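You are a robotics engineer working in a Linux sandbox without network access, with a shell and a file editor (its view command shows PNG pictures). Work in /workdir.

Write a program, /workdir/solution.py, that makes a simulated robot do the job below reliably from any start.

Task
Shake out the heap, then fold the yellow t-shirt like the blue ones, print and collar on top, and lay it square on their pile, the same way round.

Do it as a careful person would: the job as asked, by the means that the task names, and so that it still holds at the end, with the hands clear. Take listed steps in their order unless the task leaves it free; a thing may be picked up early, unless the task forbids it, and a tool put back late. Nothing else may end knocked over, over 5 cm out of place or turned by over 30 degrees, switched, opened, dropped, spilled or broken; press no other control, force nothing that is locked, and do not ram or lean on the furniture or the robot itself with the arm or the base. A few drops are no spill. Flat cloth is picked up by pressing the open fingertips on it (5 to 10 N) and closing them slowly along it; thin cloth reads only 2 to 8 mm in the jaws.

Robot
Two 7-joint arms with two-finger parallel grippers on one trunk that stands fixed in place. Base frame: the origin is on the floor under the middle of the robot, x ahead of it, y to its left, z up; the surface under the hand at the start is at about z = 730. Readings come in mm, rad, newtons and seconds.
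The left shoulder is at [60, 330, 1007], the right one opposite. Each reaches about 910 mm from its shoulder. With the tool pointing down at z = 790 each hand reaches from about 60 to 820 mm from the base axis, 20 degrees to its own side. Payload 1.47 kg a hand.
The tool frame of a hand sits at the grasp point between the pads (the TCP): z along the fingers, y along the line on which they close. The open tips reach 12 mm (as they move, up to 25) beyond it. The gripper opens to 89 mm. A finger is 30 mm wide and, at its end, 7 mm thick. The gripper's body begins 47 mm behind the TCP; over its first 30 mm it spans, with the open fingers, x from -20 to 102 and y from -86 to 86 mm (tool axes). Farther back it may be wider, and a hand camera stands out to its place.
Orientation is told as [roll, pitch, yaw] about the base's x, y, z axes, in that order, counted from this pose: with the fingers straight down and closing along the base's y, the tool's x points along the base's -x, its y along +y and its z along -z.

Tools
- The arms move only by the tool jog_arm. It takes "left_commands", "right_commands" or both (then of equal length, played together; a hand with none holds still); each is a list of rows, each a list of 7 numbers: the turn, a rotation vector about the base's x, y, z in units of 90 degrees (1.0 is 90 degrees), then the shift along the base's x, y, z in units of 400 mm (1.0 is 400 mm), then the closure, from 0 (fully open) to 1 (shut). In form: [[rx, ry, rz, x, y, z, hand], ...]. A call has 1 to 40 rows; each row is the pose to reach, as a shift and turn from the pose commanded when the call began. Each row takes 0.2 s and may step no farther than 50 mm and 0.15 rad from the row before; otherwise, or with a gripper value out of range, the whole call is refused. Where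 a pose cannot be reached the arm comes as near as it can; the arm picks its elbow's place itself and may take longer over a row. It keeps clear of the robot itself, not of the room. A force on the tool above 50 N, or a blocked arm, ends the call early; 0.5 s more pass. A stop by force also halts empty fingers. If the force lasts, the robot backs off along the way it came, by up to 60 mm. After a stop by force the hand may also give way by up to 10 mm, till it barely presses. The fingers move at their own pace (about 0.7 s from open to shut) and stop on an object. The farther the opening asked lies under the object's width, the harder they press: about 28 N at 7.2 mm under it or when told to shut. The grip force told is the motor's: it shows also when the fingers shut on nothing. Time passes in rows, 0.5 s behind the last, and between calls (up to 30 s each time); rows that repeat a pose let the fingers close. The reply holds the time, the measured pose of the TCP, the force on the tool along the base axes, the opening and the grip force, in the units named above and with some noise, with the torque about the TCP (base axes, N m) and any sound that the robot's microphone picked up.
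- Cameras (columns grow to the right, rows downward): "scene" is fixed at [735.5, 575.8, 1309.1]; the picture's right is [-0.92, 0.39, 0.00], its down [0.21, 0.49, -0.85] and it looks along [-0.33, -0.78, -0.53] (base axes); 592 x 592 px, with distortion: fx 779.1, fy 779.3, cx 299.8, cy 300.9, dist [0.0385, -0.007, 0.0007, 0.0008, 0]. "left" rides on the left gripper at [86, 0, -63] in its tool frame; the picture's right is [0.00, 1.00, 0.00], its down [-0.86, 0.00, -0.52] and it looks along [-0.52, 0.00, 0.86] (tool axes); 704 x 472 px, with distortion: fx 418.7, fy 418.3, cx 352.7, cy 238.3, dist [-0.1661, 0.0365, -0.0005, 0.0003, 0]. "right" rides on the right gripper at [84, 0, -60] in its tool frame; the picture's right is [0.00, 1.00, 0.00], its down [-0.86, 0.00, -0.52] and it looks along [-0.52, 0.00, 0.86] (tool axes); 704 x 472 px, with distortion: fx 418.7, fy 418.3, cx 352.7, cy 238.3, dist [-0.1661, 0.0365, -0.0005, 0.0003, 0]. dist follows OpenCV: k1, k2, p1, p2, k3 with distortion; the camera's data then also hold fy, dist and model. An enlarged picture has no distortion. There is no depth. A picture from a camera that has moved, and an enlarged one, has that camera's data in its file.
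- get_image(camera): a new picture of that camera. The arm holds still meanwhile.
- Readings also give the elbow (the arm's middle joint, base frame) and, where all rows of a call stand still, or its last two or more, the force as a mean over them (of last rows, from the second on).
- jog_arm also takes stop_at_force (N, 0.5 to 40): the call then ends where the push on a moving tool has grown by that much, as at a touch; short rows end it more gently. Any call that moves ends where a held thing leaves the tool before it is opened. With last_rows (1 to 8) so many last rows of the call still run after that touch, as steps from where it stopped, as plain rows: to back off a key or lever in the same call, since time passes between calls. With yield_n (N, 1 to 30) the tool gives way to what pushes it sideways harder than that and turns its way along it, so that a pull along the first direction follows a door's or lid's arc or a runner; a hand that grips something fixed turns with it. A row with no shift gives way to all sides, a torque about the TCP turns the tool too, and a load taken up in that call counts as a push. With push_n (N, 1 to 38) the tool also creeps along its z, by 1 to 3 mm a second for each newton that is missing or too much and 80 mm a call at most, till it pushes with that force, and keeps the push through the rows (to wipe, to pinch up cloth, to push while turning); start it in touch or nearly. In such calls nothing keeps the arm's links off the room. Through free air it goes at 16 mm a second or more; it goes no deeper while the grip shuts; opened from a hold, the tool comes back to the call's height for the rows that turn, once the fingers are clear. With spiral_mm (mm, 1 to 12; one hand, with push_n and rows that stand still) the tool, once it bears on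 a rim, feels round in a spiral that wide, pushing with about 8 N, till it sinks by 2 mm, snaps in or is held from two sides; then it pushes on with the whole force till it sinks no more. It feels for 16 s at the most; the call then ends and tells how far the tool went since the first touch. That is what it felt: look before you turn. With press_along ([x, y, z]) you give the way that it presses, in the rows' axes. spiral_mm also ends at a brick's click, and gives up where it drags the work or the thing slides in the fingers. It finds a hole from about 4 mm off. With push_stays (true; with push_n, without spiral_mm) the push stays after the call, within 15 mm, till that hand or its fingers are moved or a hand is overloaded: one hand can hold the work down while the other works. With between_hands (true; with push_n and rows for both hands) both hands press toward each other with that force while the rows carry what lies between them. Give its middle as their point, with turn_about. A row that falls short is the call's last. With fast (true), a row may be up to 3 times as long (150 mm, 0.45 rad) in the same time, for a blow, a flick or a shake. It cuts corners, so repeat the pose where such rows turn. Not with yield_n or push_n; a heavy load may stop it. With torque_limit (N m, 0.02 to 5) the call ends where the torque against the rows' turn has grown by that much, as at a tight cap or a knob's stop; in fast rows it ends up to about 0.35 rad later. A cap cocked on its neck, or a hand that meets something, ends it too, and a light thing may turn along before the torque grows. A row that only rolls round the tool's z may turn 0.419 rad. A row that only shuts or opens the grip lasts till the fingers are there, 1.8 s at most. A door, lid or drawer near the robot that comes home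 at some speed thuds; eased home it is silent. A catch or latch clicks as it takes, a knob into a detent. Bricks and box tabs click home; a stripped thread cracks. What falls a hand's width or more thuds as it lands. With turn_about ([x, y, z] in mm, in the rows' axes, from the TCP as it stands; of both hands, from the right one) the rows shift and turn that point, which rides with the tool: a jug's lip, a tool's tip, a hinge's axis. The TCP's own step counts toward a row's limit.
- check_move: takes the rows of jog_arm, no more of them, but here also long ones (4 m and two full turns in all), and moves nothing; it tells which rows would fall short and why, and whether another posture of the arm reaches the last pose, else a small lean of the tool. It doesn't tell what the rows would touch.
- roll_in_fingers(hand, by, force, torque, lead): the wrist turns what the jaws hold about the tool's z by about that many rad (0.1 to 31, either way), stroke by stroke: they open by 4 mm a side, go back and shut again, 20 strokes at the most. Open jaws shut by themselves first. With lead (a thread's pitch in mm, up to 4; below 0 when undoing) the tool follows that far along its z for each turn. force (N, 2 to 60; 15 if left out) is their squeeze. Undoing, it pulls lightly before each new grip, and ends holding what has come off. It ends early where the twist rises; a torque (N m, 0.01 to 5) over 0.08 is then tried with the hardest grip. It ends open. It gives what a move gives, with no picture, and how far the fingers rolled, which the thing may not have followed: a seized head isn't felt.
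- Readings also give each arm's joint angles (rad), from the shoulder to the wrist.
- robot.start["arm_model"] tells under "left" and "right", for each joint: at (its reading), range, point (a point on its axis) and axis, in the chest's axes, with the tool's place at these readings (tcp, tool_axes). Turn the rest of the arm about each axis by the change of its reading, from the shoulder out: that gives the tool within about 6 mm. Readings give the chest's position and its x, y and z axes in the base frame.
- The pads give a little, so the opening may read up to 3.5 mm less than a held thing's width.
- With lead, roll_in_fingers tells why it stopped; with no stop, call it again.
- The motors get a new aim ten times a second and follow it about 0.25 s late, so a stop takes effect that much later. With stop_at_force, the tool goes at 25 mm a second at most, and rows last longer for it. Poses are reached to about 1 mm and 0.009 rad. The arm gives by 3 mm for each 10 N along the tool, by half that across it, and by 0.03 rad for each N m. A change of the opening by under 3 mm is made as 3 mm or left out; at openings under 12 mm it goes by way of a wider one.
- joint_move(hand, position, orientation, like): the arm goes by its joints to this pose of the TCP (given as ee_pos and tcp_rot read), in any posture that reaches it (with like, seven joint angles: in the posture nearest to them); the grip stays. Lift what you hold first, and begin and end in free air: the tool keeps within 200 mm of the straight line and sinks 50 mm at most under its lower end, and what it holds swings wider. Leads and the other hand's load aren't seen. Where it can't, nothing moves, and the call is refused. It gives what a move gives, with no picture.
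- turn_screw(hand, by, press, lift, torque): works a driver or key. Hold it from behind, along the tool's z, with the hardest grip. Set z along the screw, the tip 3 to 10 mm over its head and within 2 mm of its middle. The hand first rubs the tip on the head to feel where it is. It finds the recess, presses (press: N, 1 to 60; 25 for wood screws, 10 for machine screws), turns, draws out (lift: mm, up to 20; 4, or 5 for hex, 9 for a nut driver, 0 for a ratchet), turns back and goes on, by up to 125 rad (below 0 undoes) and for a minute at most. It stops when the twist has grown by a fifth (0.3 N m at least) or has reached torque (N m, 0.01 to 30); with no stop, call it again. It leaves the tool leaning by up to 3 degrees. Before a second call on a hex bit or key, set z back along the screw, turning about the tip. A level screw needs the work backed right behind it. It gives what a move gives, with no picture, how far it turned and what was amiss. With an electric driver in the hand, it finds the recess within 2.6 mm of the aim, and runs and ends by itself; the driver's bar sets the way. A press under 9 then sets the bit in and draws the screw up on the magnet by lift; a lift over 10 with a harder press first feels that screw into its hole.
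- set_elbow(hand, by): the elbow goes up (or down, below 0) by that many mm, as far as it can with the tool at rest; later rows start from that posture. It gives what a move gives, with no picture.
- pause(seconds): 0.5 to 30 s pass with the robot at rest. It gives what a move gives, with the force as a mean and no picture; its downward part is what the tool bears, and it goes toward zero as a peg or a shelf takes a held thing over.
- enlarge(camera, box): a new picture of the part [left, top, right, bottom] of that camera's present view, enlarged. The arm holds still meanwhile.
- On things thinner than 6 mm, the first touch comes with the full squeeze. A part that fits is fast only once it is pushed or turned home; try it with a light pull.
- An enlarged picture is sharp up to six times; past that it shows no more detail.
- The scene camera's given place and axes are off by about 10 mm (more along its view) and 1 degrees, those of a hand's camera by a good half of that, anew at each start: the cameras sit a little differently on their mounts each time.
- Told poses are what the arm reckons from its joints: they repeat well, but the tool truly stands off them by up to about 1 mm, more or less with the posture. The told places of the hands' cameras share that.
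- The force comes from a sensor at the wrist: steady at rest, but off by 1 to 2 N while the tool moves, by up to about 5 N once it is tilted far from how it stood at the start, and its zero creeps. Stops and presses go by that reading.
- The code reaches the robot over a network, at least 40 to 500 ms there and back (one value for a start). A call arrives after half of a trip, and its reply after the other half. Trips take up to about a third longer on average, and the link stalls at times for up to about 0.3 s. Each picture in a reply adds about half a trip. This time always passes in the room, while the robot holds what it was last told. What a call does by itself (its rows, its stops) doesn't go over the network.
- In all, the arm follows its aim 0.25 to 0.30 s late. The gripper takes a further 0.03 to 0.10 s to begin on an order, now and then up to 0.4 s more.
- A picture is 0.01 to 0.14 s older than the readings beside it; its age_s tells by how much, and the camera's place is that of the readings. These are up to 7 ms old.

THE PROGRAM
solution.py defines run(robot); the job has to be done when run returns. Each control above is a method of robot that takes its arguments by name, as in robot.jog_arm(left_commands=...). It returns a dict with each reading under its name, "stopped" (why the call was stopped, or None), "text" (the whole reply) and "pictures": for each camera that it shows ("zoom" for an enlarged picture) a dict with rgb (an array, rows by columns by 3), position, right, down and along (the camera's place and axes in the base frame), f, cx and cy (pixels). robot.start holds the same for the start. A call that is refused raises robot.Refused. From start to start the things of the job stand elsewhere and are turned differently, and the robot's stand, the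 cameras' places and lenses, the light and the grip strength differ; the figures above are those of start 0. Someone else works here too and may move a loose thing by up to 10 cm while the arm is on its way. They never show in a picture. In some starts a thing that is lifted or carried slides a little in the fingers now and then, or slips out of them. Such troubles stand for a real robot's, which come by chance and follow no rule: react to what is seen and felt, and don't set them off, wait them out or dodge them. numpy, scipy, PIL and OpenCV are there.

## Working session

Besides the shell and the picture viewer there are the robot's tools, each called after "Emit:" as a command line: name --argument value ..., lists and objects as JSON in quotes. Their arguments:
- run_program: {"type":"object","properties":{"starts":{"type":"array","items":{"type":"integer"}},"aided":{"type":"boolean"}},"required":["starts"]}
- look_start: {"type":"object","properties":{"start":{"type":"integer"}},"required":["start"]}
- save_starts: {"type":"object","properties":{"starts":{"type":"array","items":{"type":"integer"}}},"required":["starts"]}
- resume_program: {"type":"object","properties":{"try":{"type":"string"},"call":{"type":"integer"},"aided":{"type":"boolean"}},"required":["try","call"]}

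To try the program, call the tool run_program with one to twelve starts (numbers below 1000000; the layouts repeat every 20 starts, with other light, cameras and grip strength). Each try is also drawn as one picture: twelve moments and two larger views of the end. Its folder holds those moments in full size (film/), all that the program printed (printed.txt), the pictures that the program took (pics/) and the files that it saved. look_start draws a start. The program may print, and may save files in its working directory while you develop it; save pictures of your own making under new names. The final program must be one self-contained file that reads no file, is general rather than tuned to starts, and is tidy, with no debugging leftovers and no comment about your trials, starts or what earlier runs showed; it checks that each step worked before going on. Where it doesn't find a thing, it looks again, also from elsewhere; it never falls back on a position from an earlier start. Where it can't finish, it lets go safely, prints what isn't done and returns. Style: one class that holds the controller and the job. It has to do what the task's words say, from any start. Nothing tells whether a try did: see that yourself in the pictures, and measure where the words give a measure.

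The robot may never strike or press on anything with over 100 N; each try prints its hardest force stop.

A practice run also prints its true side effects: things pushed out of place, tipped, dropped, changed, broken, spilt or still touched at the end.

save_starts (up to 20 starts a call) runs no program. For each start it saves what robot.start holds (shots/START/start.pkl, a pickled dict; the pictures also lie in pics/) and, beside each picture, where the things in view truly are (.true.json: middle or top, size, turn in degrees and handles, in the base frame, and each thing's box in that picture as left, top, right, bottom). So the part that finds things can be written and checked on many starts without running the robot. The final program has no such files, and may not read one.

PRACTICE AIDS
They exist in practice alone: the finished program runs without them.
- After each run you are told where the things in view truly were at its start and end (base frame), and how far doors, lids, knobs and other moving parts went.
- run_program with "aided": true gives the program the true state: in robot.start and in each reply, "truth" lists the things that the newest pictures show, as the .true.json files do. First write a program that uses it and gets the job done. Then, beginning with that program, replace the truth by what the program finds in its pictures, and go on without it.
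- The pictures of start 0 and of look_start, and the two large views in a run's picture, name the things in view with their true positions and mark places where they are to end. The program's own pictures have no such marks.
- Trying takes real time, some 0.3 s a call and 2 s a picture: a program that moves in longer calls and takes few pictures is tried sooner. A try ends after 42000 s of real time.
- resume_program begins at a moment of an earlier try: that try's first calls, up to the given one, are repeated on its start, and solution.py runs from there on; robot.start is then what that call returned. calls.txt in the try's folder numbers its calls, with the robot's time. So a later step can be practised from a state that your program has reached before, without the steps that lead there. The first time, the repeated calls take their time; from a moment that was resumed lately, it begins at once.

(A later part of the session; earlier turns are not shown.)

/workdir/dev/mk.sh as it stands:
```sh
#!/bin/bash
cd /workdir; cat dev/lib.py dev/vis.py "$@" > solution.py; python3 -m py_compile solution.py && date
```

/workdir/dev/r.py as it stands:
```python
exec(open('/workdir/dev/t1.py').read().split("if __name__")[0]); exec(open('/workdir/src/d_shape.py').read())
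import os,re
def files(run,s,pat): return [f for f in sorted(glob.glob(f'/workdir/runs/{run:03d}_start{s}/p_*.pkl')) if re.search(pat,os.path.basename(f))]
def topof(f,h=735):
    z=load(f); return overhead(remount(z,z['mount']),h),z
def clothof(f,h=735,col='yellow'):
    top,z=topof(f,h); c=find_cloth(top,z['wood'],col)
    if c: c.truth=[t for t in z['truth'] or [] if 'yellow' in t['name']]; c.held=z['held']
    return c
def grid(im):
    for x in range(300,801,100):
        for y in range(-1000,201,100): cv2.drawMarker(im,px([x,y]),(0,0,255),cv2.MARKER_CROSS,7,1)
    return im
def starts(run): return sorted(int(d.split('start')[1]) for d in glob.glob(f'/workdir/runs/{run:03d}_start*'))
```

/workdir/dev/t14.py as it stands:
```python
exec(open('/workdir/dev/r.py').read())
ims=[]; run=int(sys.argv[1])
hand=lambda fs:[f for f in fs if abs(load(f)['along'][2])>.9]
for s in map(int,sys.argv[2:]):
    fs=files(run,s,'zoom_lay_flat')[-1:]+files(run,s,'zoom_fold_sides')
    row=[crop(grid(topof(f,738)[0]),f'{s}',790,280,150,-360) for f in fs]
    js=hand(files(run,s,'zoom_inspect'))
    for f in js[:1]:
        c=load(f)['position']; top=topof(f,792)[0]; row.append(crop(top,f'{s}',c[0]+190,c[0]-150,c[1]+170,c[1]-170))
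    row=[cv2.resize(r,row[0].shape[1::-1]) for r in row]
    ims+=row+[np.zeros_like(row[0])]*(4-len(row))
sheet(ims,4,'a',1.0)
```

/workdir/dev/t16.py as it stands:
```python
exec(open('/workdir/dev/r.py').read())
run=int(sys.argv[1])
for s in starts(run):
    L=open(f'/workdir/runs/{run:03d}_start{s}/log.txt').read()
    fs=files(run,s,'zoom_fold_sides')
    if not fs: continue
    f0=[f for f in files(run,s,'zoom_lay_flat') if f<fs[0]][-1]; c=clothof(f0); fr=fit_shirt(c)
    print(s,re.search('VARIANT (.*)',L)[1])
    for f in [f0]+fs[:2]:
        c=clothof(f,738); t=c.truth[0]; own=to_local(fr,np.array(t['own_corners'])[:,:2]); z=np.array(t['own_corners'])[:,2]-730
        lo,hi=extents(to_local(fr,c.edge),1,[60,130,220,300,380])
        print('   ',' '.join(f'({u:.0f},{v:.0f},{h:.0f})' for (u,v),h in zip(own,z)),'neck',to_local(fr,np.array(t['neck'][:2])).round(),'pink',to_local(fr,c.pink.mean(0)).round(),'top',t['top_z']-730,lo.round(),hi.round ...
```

View /workdir/v/a.png

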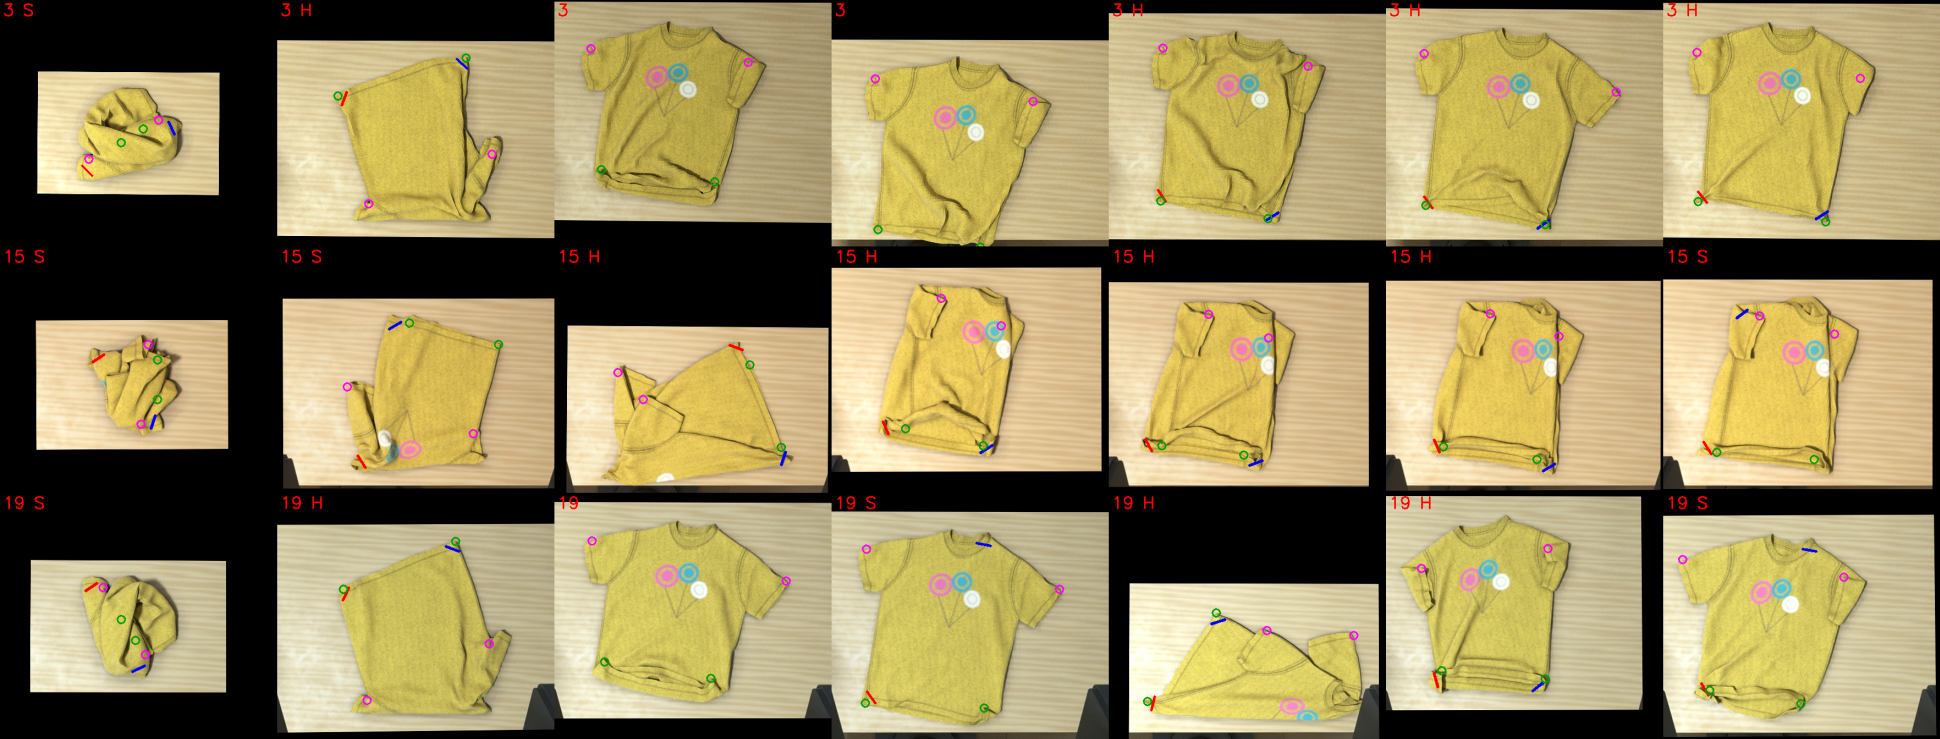

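```bash
cd /workdir/dev; O=7 N=6 python3 t9.py 19 15 19; cp ../v/a.png ../v/b.png; N=6 python3 t9.py 19 16; cp ../v/a.png ../v/c.png; O=6 N=6 python3 t9.py 19 16; python3 -c "
import cv2,numpy as np
a,b,c=[cv2.imread(f'/workdir/v/{n}.png') for n in 'abc']; cv2.imwrite('/workdir/v/a.png',np.vstack([b,c,a]))"
```

```text
(no output)
```

View /workdir/v/a.png

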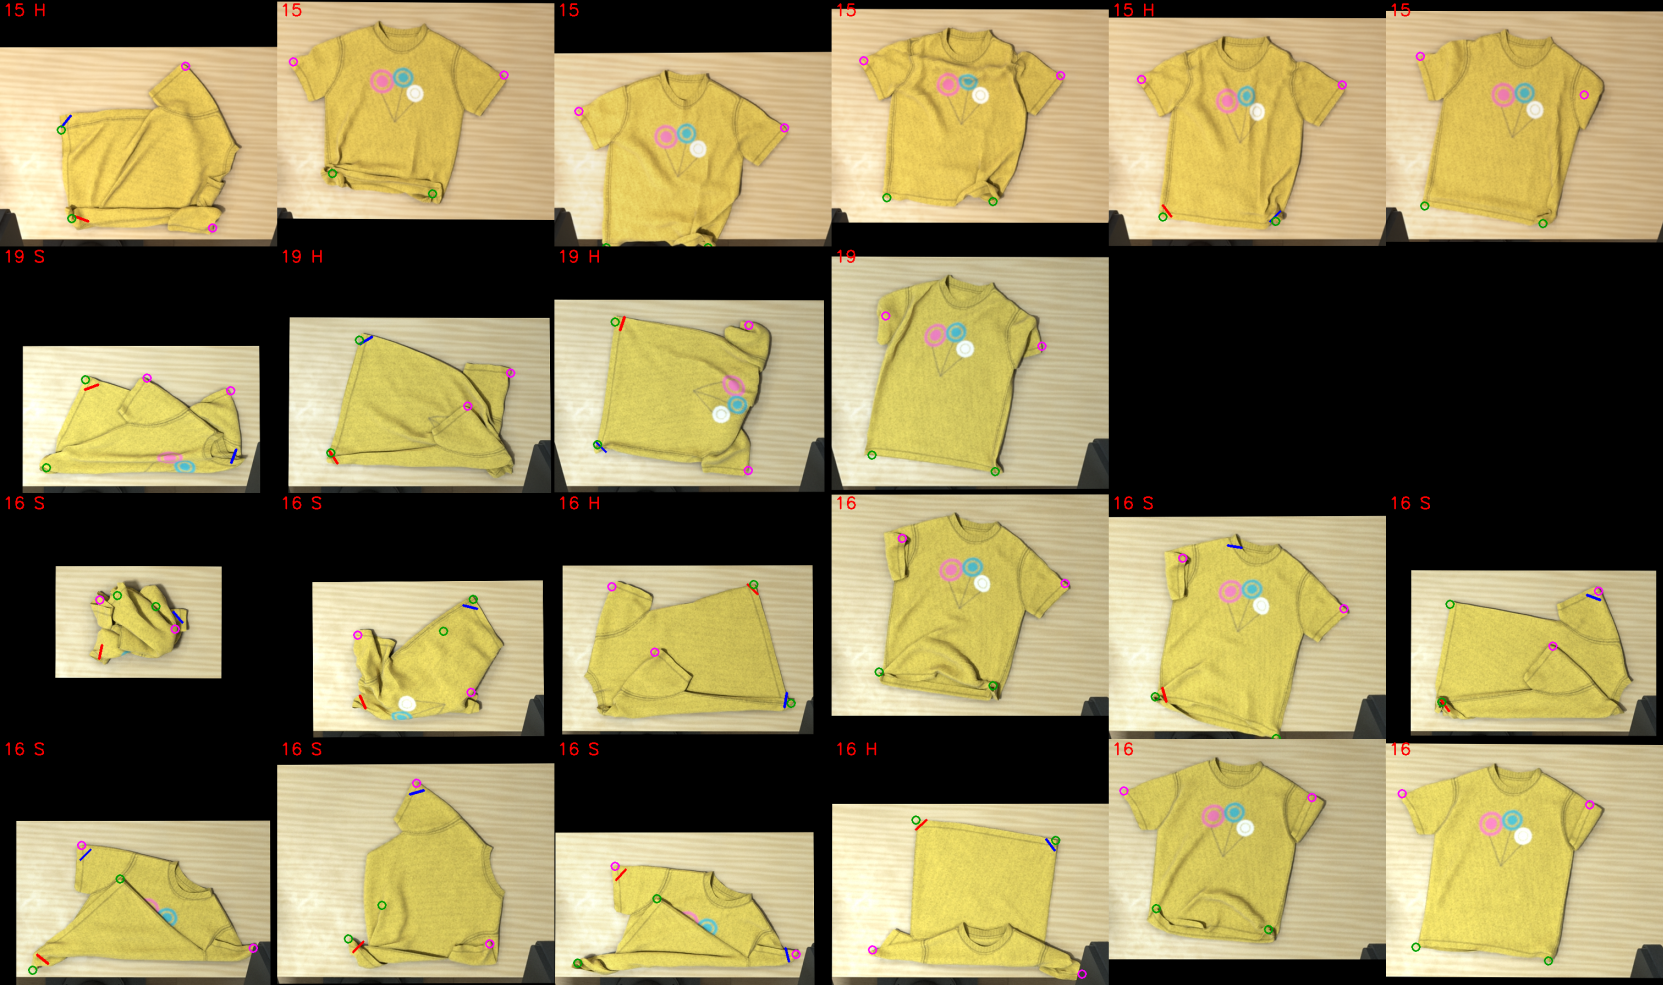

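```bash
cd /workdir/dev; python3 t14.py 19 18 6 10 9; python3 t16.py 19 | cut -c1-200 | grep -A3 -E '^(18|6|10|9|13|16) '; grep -h -E '^(SIDE|GRIP|STRIP)' ../runs/019_start{18,6,10,9}/log.txt | cut -c1-150
```

```text
6 6 ((65, 16, 4), (100, 12, 1))
    (440,-147,2) (438,153,3) (99,234,10) (117,-157,1) neck [17. -7.] pink [153. -36.] top 23.0 [-160. -186. -161. -158. -153.] [168. 231. 159. 158. 153.]
    (439,-43,11) (436,146,3) (95,221,11) (123,15,1) neck [ 17. -20.] pink [148. -44.] top 24.0 [-94. -92. -92. -93. -91.] [163. 219. 148. 148. 147.]
    (438,-36,11) (428,29,7) (97,-38,5) (124,17,1) neck [ 18. -26.] pink [149. -41.] top 35.0 [-91. -89. -88. -91. -89.] [72. 75. 74. 76. 82.]
9 9 ((65, 16, 4), (100, 12, 1))
    (441,-155,4) (429,161,2) (108,173,1) (91,-167,7) neck [17.  2.] pink [152. -31.] top 25.0 [-163. -184. -159. -156. -153.] [161. 194. 159. 156. 147.]
    (444,-51,2) (431,153,2) (110,172,1) (98,28,7) neck [16. -3.] pink [146. -34.] top 24.0 [-89. -87. -90. -90. -90.] [162. 195. 155. 151. 137.]
    (444,-46,2) (439,39,2) (108,-21,5) (106,40,7) neck [18.  2.] pink [146. -29.] top 27.0 [-84. -84. -89. -93. -96.] [81. 81. 80. 79. 80.]
10 10 ((85, 12, 3), (115, 12, 1))
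    (435,-154,2) (426,134,23) (94,234,11) (96,-222,12) neck [12.  2.] pink [141. -39.] top 23.0 [-153. -228. -157. -156. -159.] [179. 230. 158. 156. 154.]
    (434,-39,2) (428,126,23) (100,231,11) (102,21,5) neck [13. -6.] pink [139. -41.] top 27.0 [-90. -93. -93. -91. -87.] [169. 229. 152. 149. 148.]
    (431,-36,2) (436,54,2) (101,-24,4) (105,25,2) neck [14. -2.] pink [137. -40.] top 28.0 [-92. -92. -95. -90. -86.] [77. 81. 84. 86. 90.]
13 13 ((85, 12, 3), (115, 12, 1))
    (442,-158,8) (439,147,13) (92,130,28) (96,-217,12) neck [19.  7.] pink [141. -38.] top 31.0 [-145. -221. -158. -156. -153.] [174. 177. 157. 154. 154.]
    (439,-39,2) (443,133,11) (98,127,28) (109,29,1) neck [22. -0.] pink [141. -42.] top 31.0 [-84. -86. -92. -92. -90.] [159. 175. 150. 145. 144.]
    (438,-38,2) (438,66,2) (108,-19,4) (107,32,1) neck [22.  7.] pink [141. -36.] top 27.0 [-83. -85. -90. -93. -88.] [83. 84. 86. 87. 87.]
--
16 16 ((65, 16, 4), (100, 12, 1))
    (442,-169,9) (436,133,22) (72,182,18) (101,-244,6) neck [19.  3.] pink [143. -35.] top 25.0 [-156. -228. -156. -156. -158.] [166. 191. 155. 152. 150.]
    (444,-32,2) (435,121,23) (71,173,18) (102,-28,1) neck [21. -5.] pink [142. -41.] top 25.0 [-83. -84. -88. -91. -95.] [163. 182. 146. 141. 140.]
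    (441,-31,2) (424,24,2) (99,-8,14) (101,-24,1) neck [24. -3.] pink [139. -38.] top 33.0 [-80. -80. -85. -89. -93.] [83. 85. 83. 77. 80.]
18 18 ((65, 16, 4), (100, 12, 1))
    (442,-158,13) (428,147,16) (117,157,1) (111,-214,3) neck [19. -4.] pink [150. -31.] top 28.0 [-170. -226. -160. -158. -155.] [169. 184. 158. 157. 156.]
    (444,-38,2) (424,138,17) (117,157,1) (106,12,4) neck [ 17. -16.] pink [146. -40.] top 28.0 [-92. -92. -94. -96. -94.] [165. 177. 147. 148. 148.]
    (442,-31,2) (404,12,3) (93,-4,10) (110,26,3) neck [ 18. -12.] pink [144. -37.] top 34.0 [-86. -84. -82. -86. -86.] [73. 76. 75. 73. 75.]
SIDE -1 [ 768.7 -181.6  169.1] [ 51. -87.] [412. -85.]
SIDE 1 [ 768.7 -181.6  169.1] [46. 69.] [410.  74.]
STRIP {'frame': [549.0, -134.0, -12.0], 'size': [419.0, 159.0], 'fill': 1.0, 'sticking_out': 12.0}
GRIP [ 538.4 -133.   -11.2]
SIDE -1 [ 775.3 -173.6  169.7] [ 50. -91.] [411. -85.]
SIDE 1 [ 775.3 -173.6  169.7] [46. 68.] [407.  77.]
STRIP {'frame': [553.0, -126.0, -10.0], 'size': [423.0, 164.0], 'fill': 1.02, 'sticking_out': 17.0}
GRIP [ 543.5 -123.6  -10.1]
SIDE -1 [ 730.8 -179.7  167.9] [ 58. -81.] [412. -85.]
SIDE 1 [ 730.8 -179.7  167.9] [43. 69.] [414.  82.]
STRIP {'frame': [512.0, -129.0, -10.0], 'size': [422.0, 176.0], 'fill': 1.01, 'sticking_out': 10.0}
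GRIP [ 499.7 -126.4  -10.2]
SIDE -1 [ 766.8 -173.   170.3] [ 53. -80.] [409. -84.]
SIDE 1 [ 766.8 -173.   170.3] [42. 72.] [410.  80.]
STRIP {'frame': [543.0, -130.0, -11.0], 'size': [426.0, 169.0], 'fill': 1.01, 'sticking_out': 11.0}
GRIP [ 532.8 -128.9  -10.8]
```

View /workdir/v/a.png

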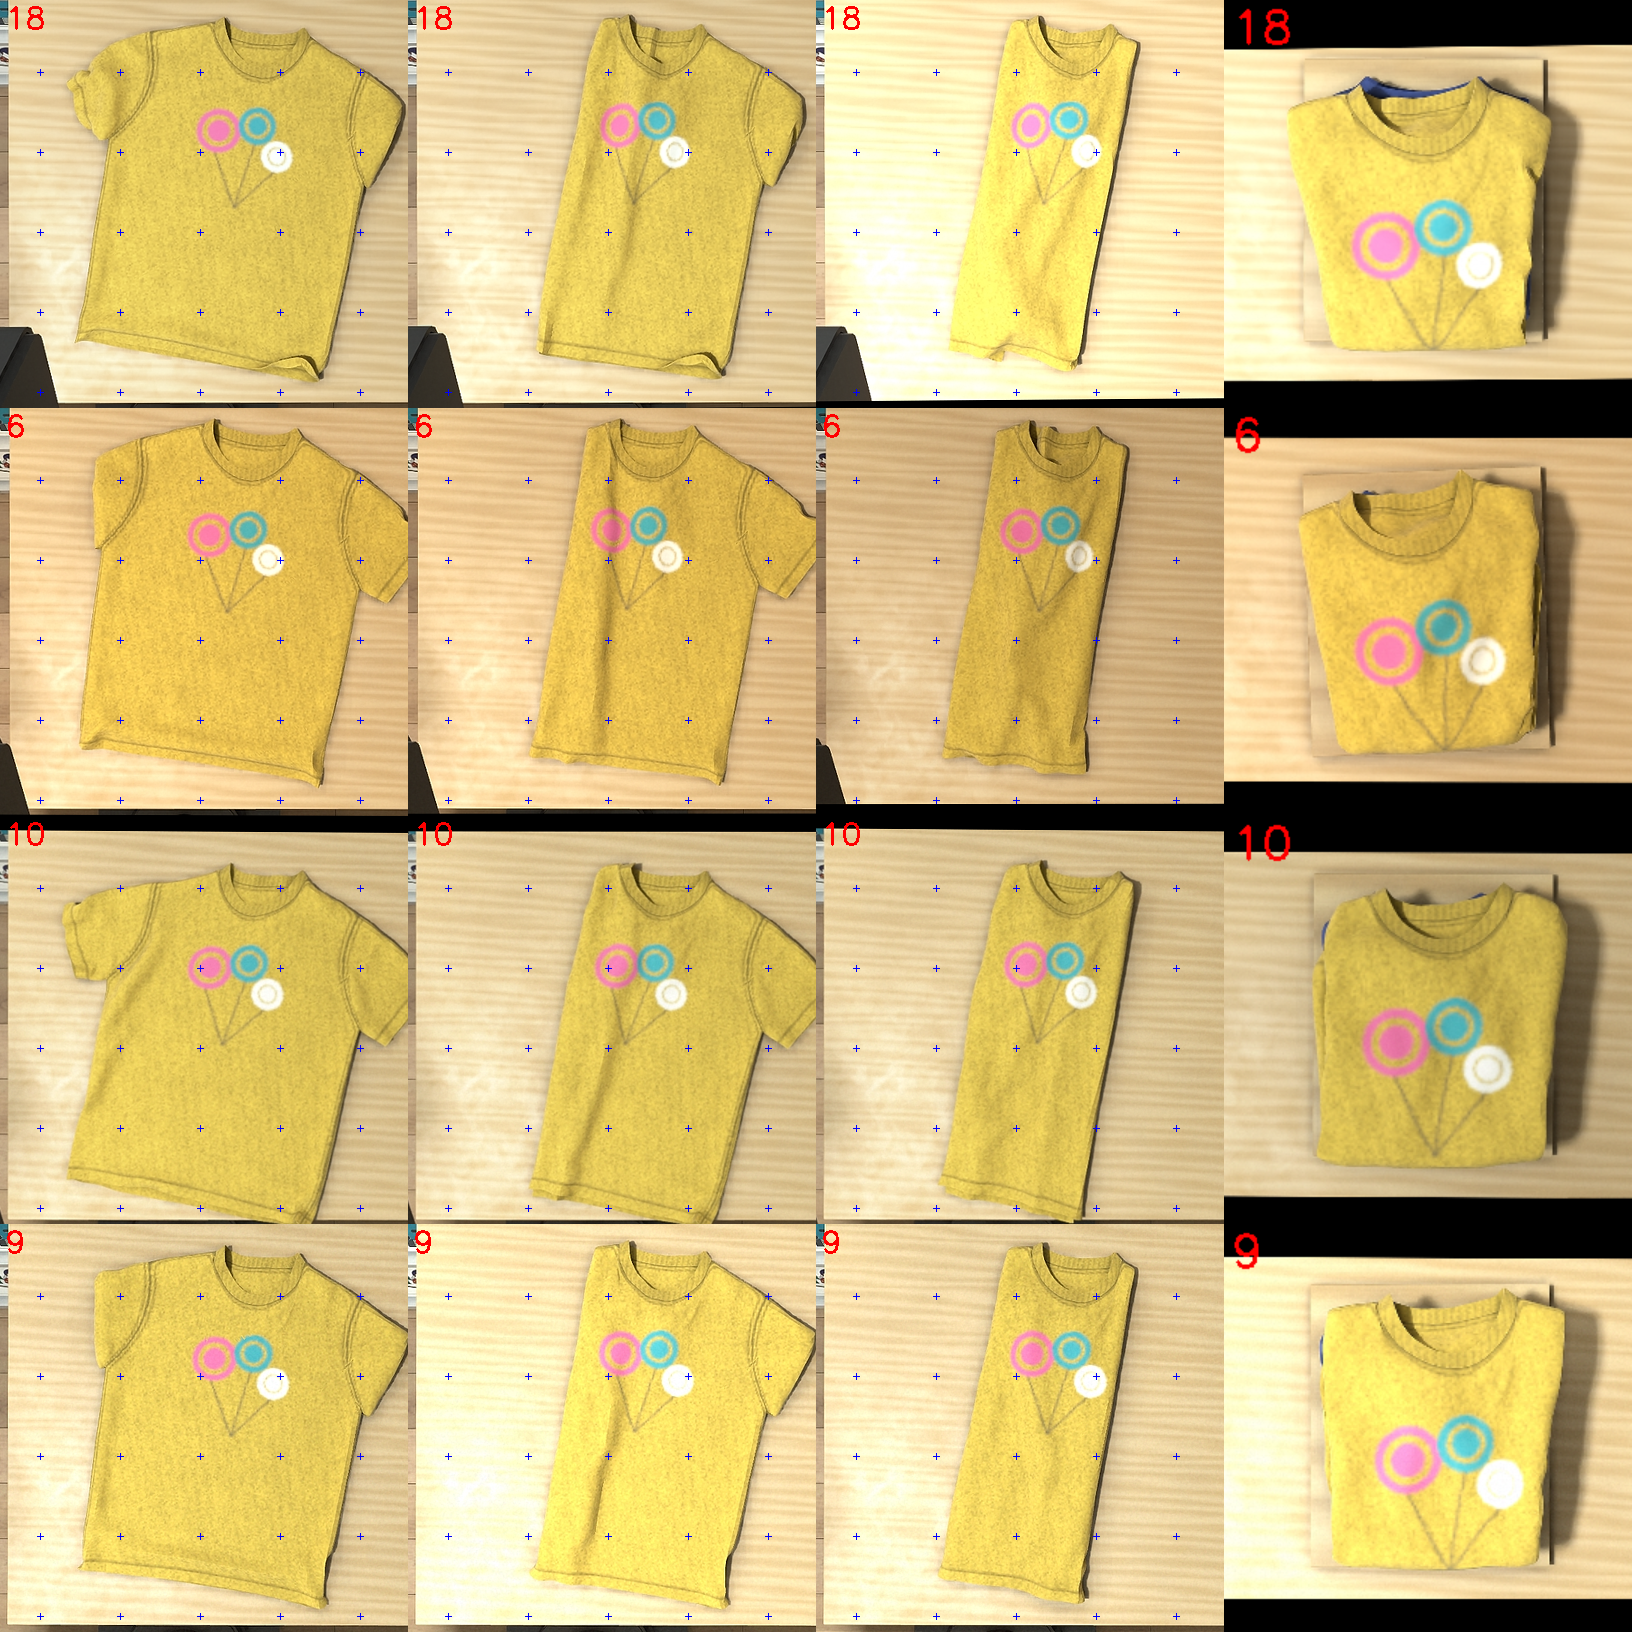

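```bash
cd /workdir/src; ls -la; cat mk.sh; wc -l *.py
```

```text
total 112
drwxr-xr-x  2 agent agent  4096 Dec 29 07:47 .
drwxr-xr-x 10 agent agent  4096 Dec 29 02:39 ..
-rw-r--r--  1 agent agent  2152 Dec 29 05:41 a_head.py
-rw-r--r--  1 agent agent  6121 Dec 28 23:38 b_arm.py
-rw-r--r--  1 agent agent 11293 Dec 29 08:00 c_vision.py
-rw-r--r--  1 agent agent  4911 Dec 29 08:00 d_shape.py
-rw-r--r--  1 agent agent 31526 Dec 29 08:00 e_job.py
-rw-r--r--  1 agent agent  6344 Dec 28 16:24 f_exp.py
-rwxr-xr-x  1 agent agent   152 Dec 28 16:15 mk.sh
-rw-r--r--  1 agent agent  2539 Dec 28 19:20 x_board.py
-rw-r--r--  1 agent agent  2191 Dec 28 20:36 x_dry.py
-rw-r--r--  1 agent agent  1009 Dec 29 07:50 x_span.py
-rw-r--r--  1 agent agent  3475 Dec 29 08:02 x_trial.py
-rw-r--r--  1 agent agent  2339 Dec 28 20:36 y_dbg.py
-rw-r--r--  1 agent agent  3606 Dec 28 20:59 y_keys.py
-rw-r--r--  1 agent agent    47 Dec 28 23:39 z_run.py
#!/bin/bash
cd /workdir/src; cat a_head.py b_arm.py c_vision.py d_shape.py e_job.py "$@" > ../solution.py; python3 -m py_compile ../solution.py && date
   63 a_head.py
  142 b_arm.py
  240 c_vision.py
   90 d_shape.py
  579 e_job.py
  123 f_exp.py
   36 x_board.py
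   40 x_dry.py
   14 x_span.py
   67 x_trial.py
   31 y_dbg.py
    6 y_keys.py
    4 z_run.py
 1435 total
```

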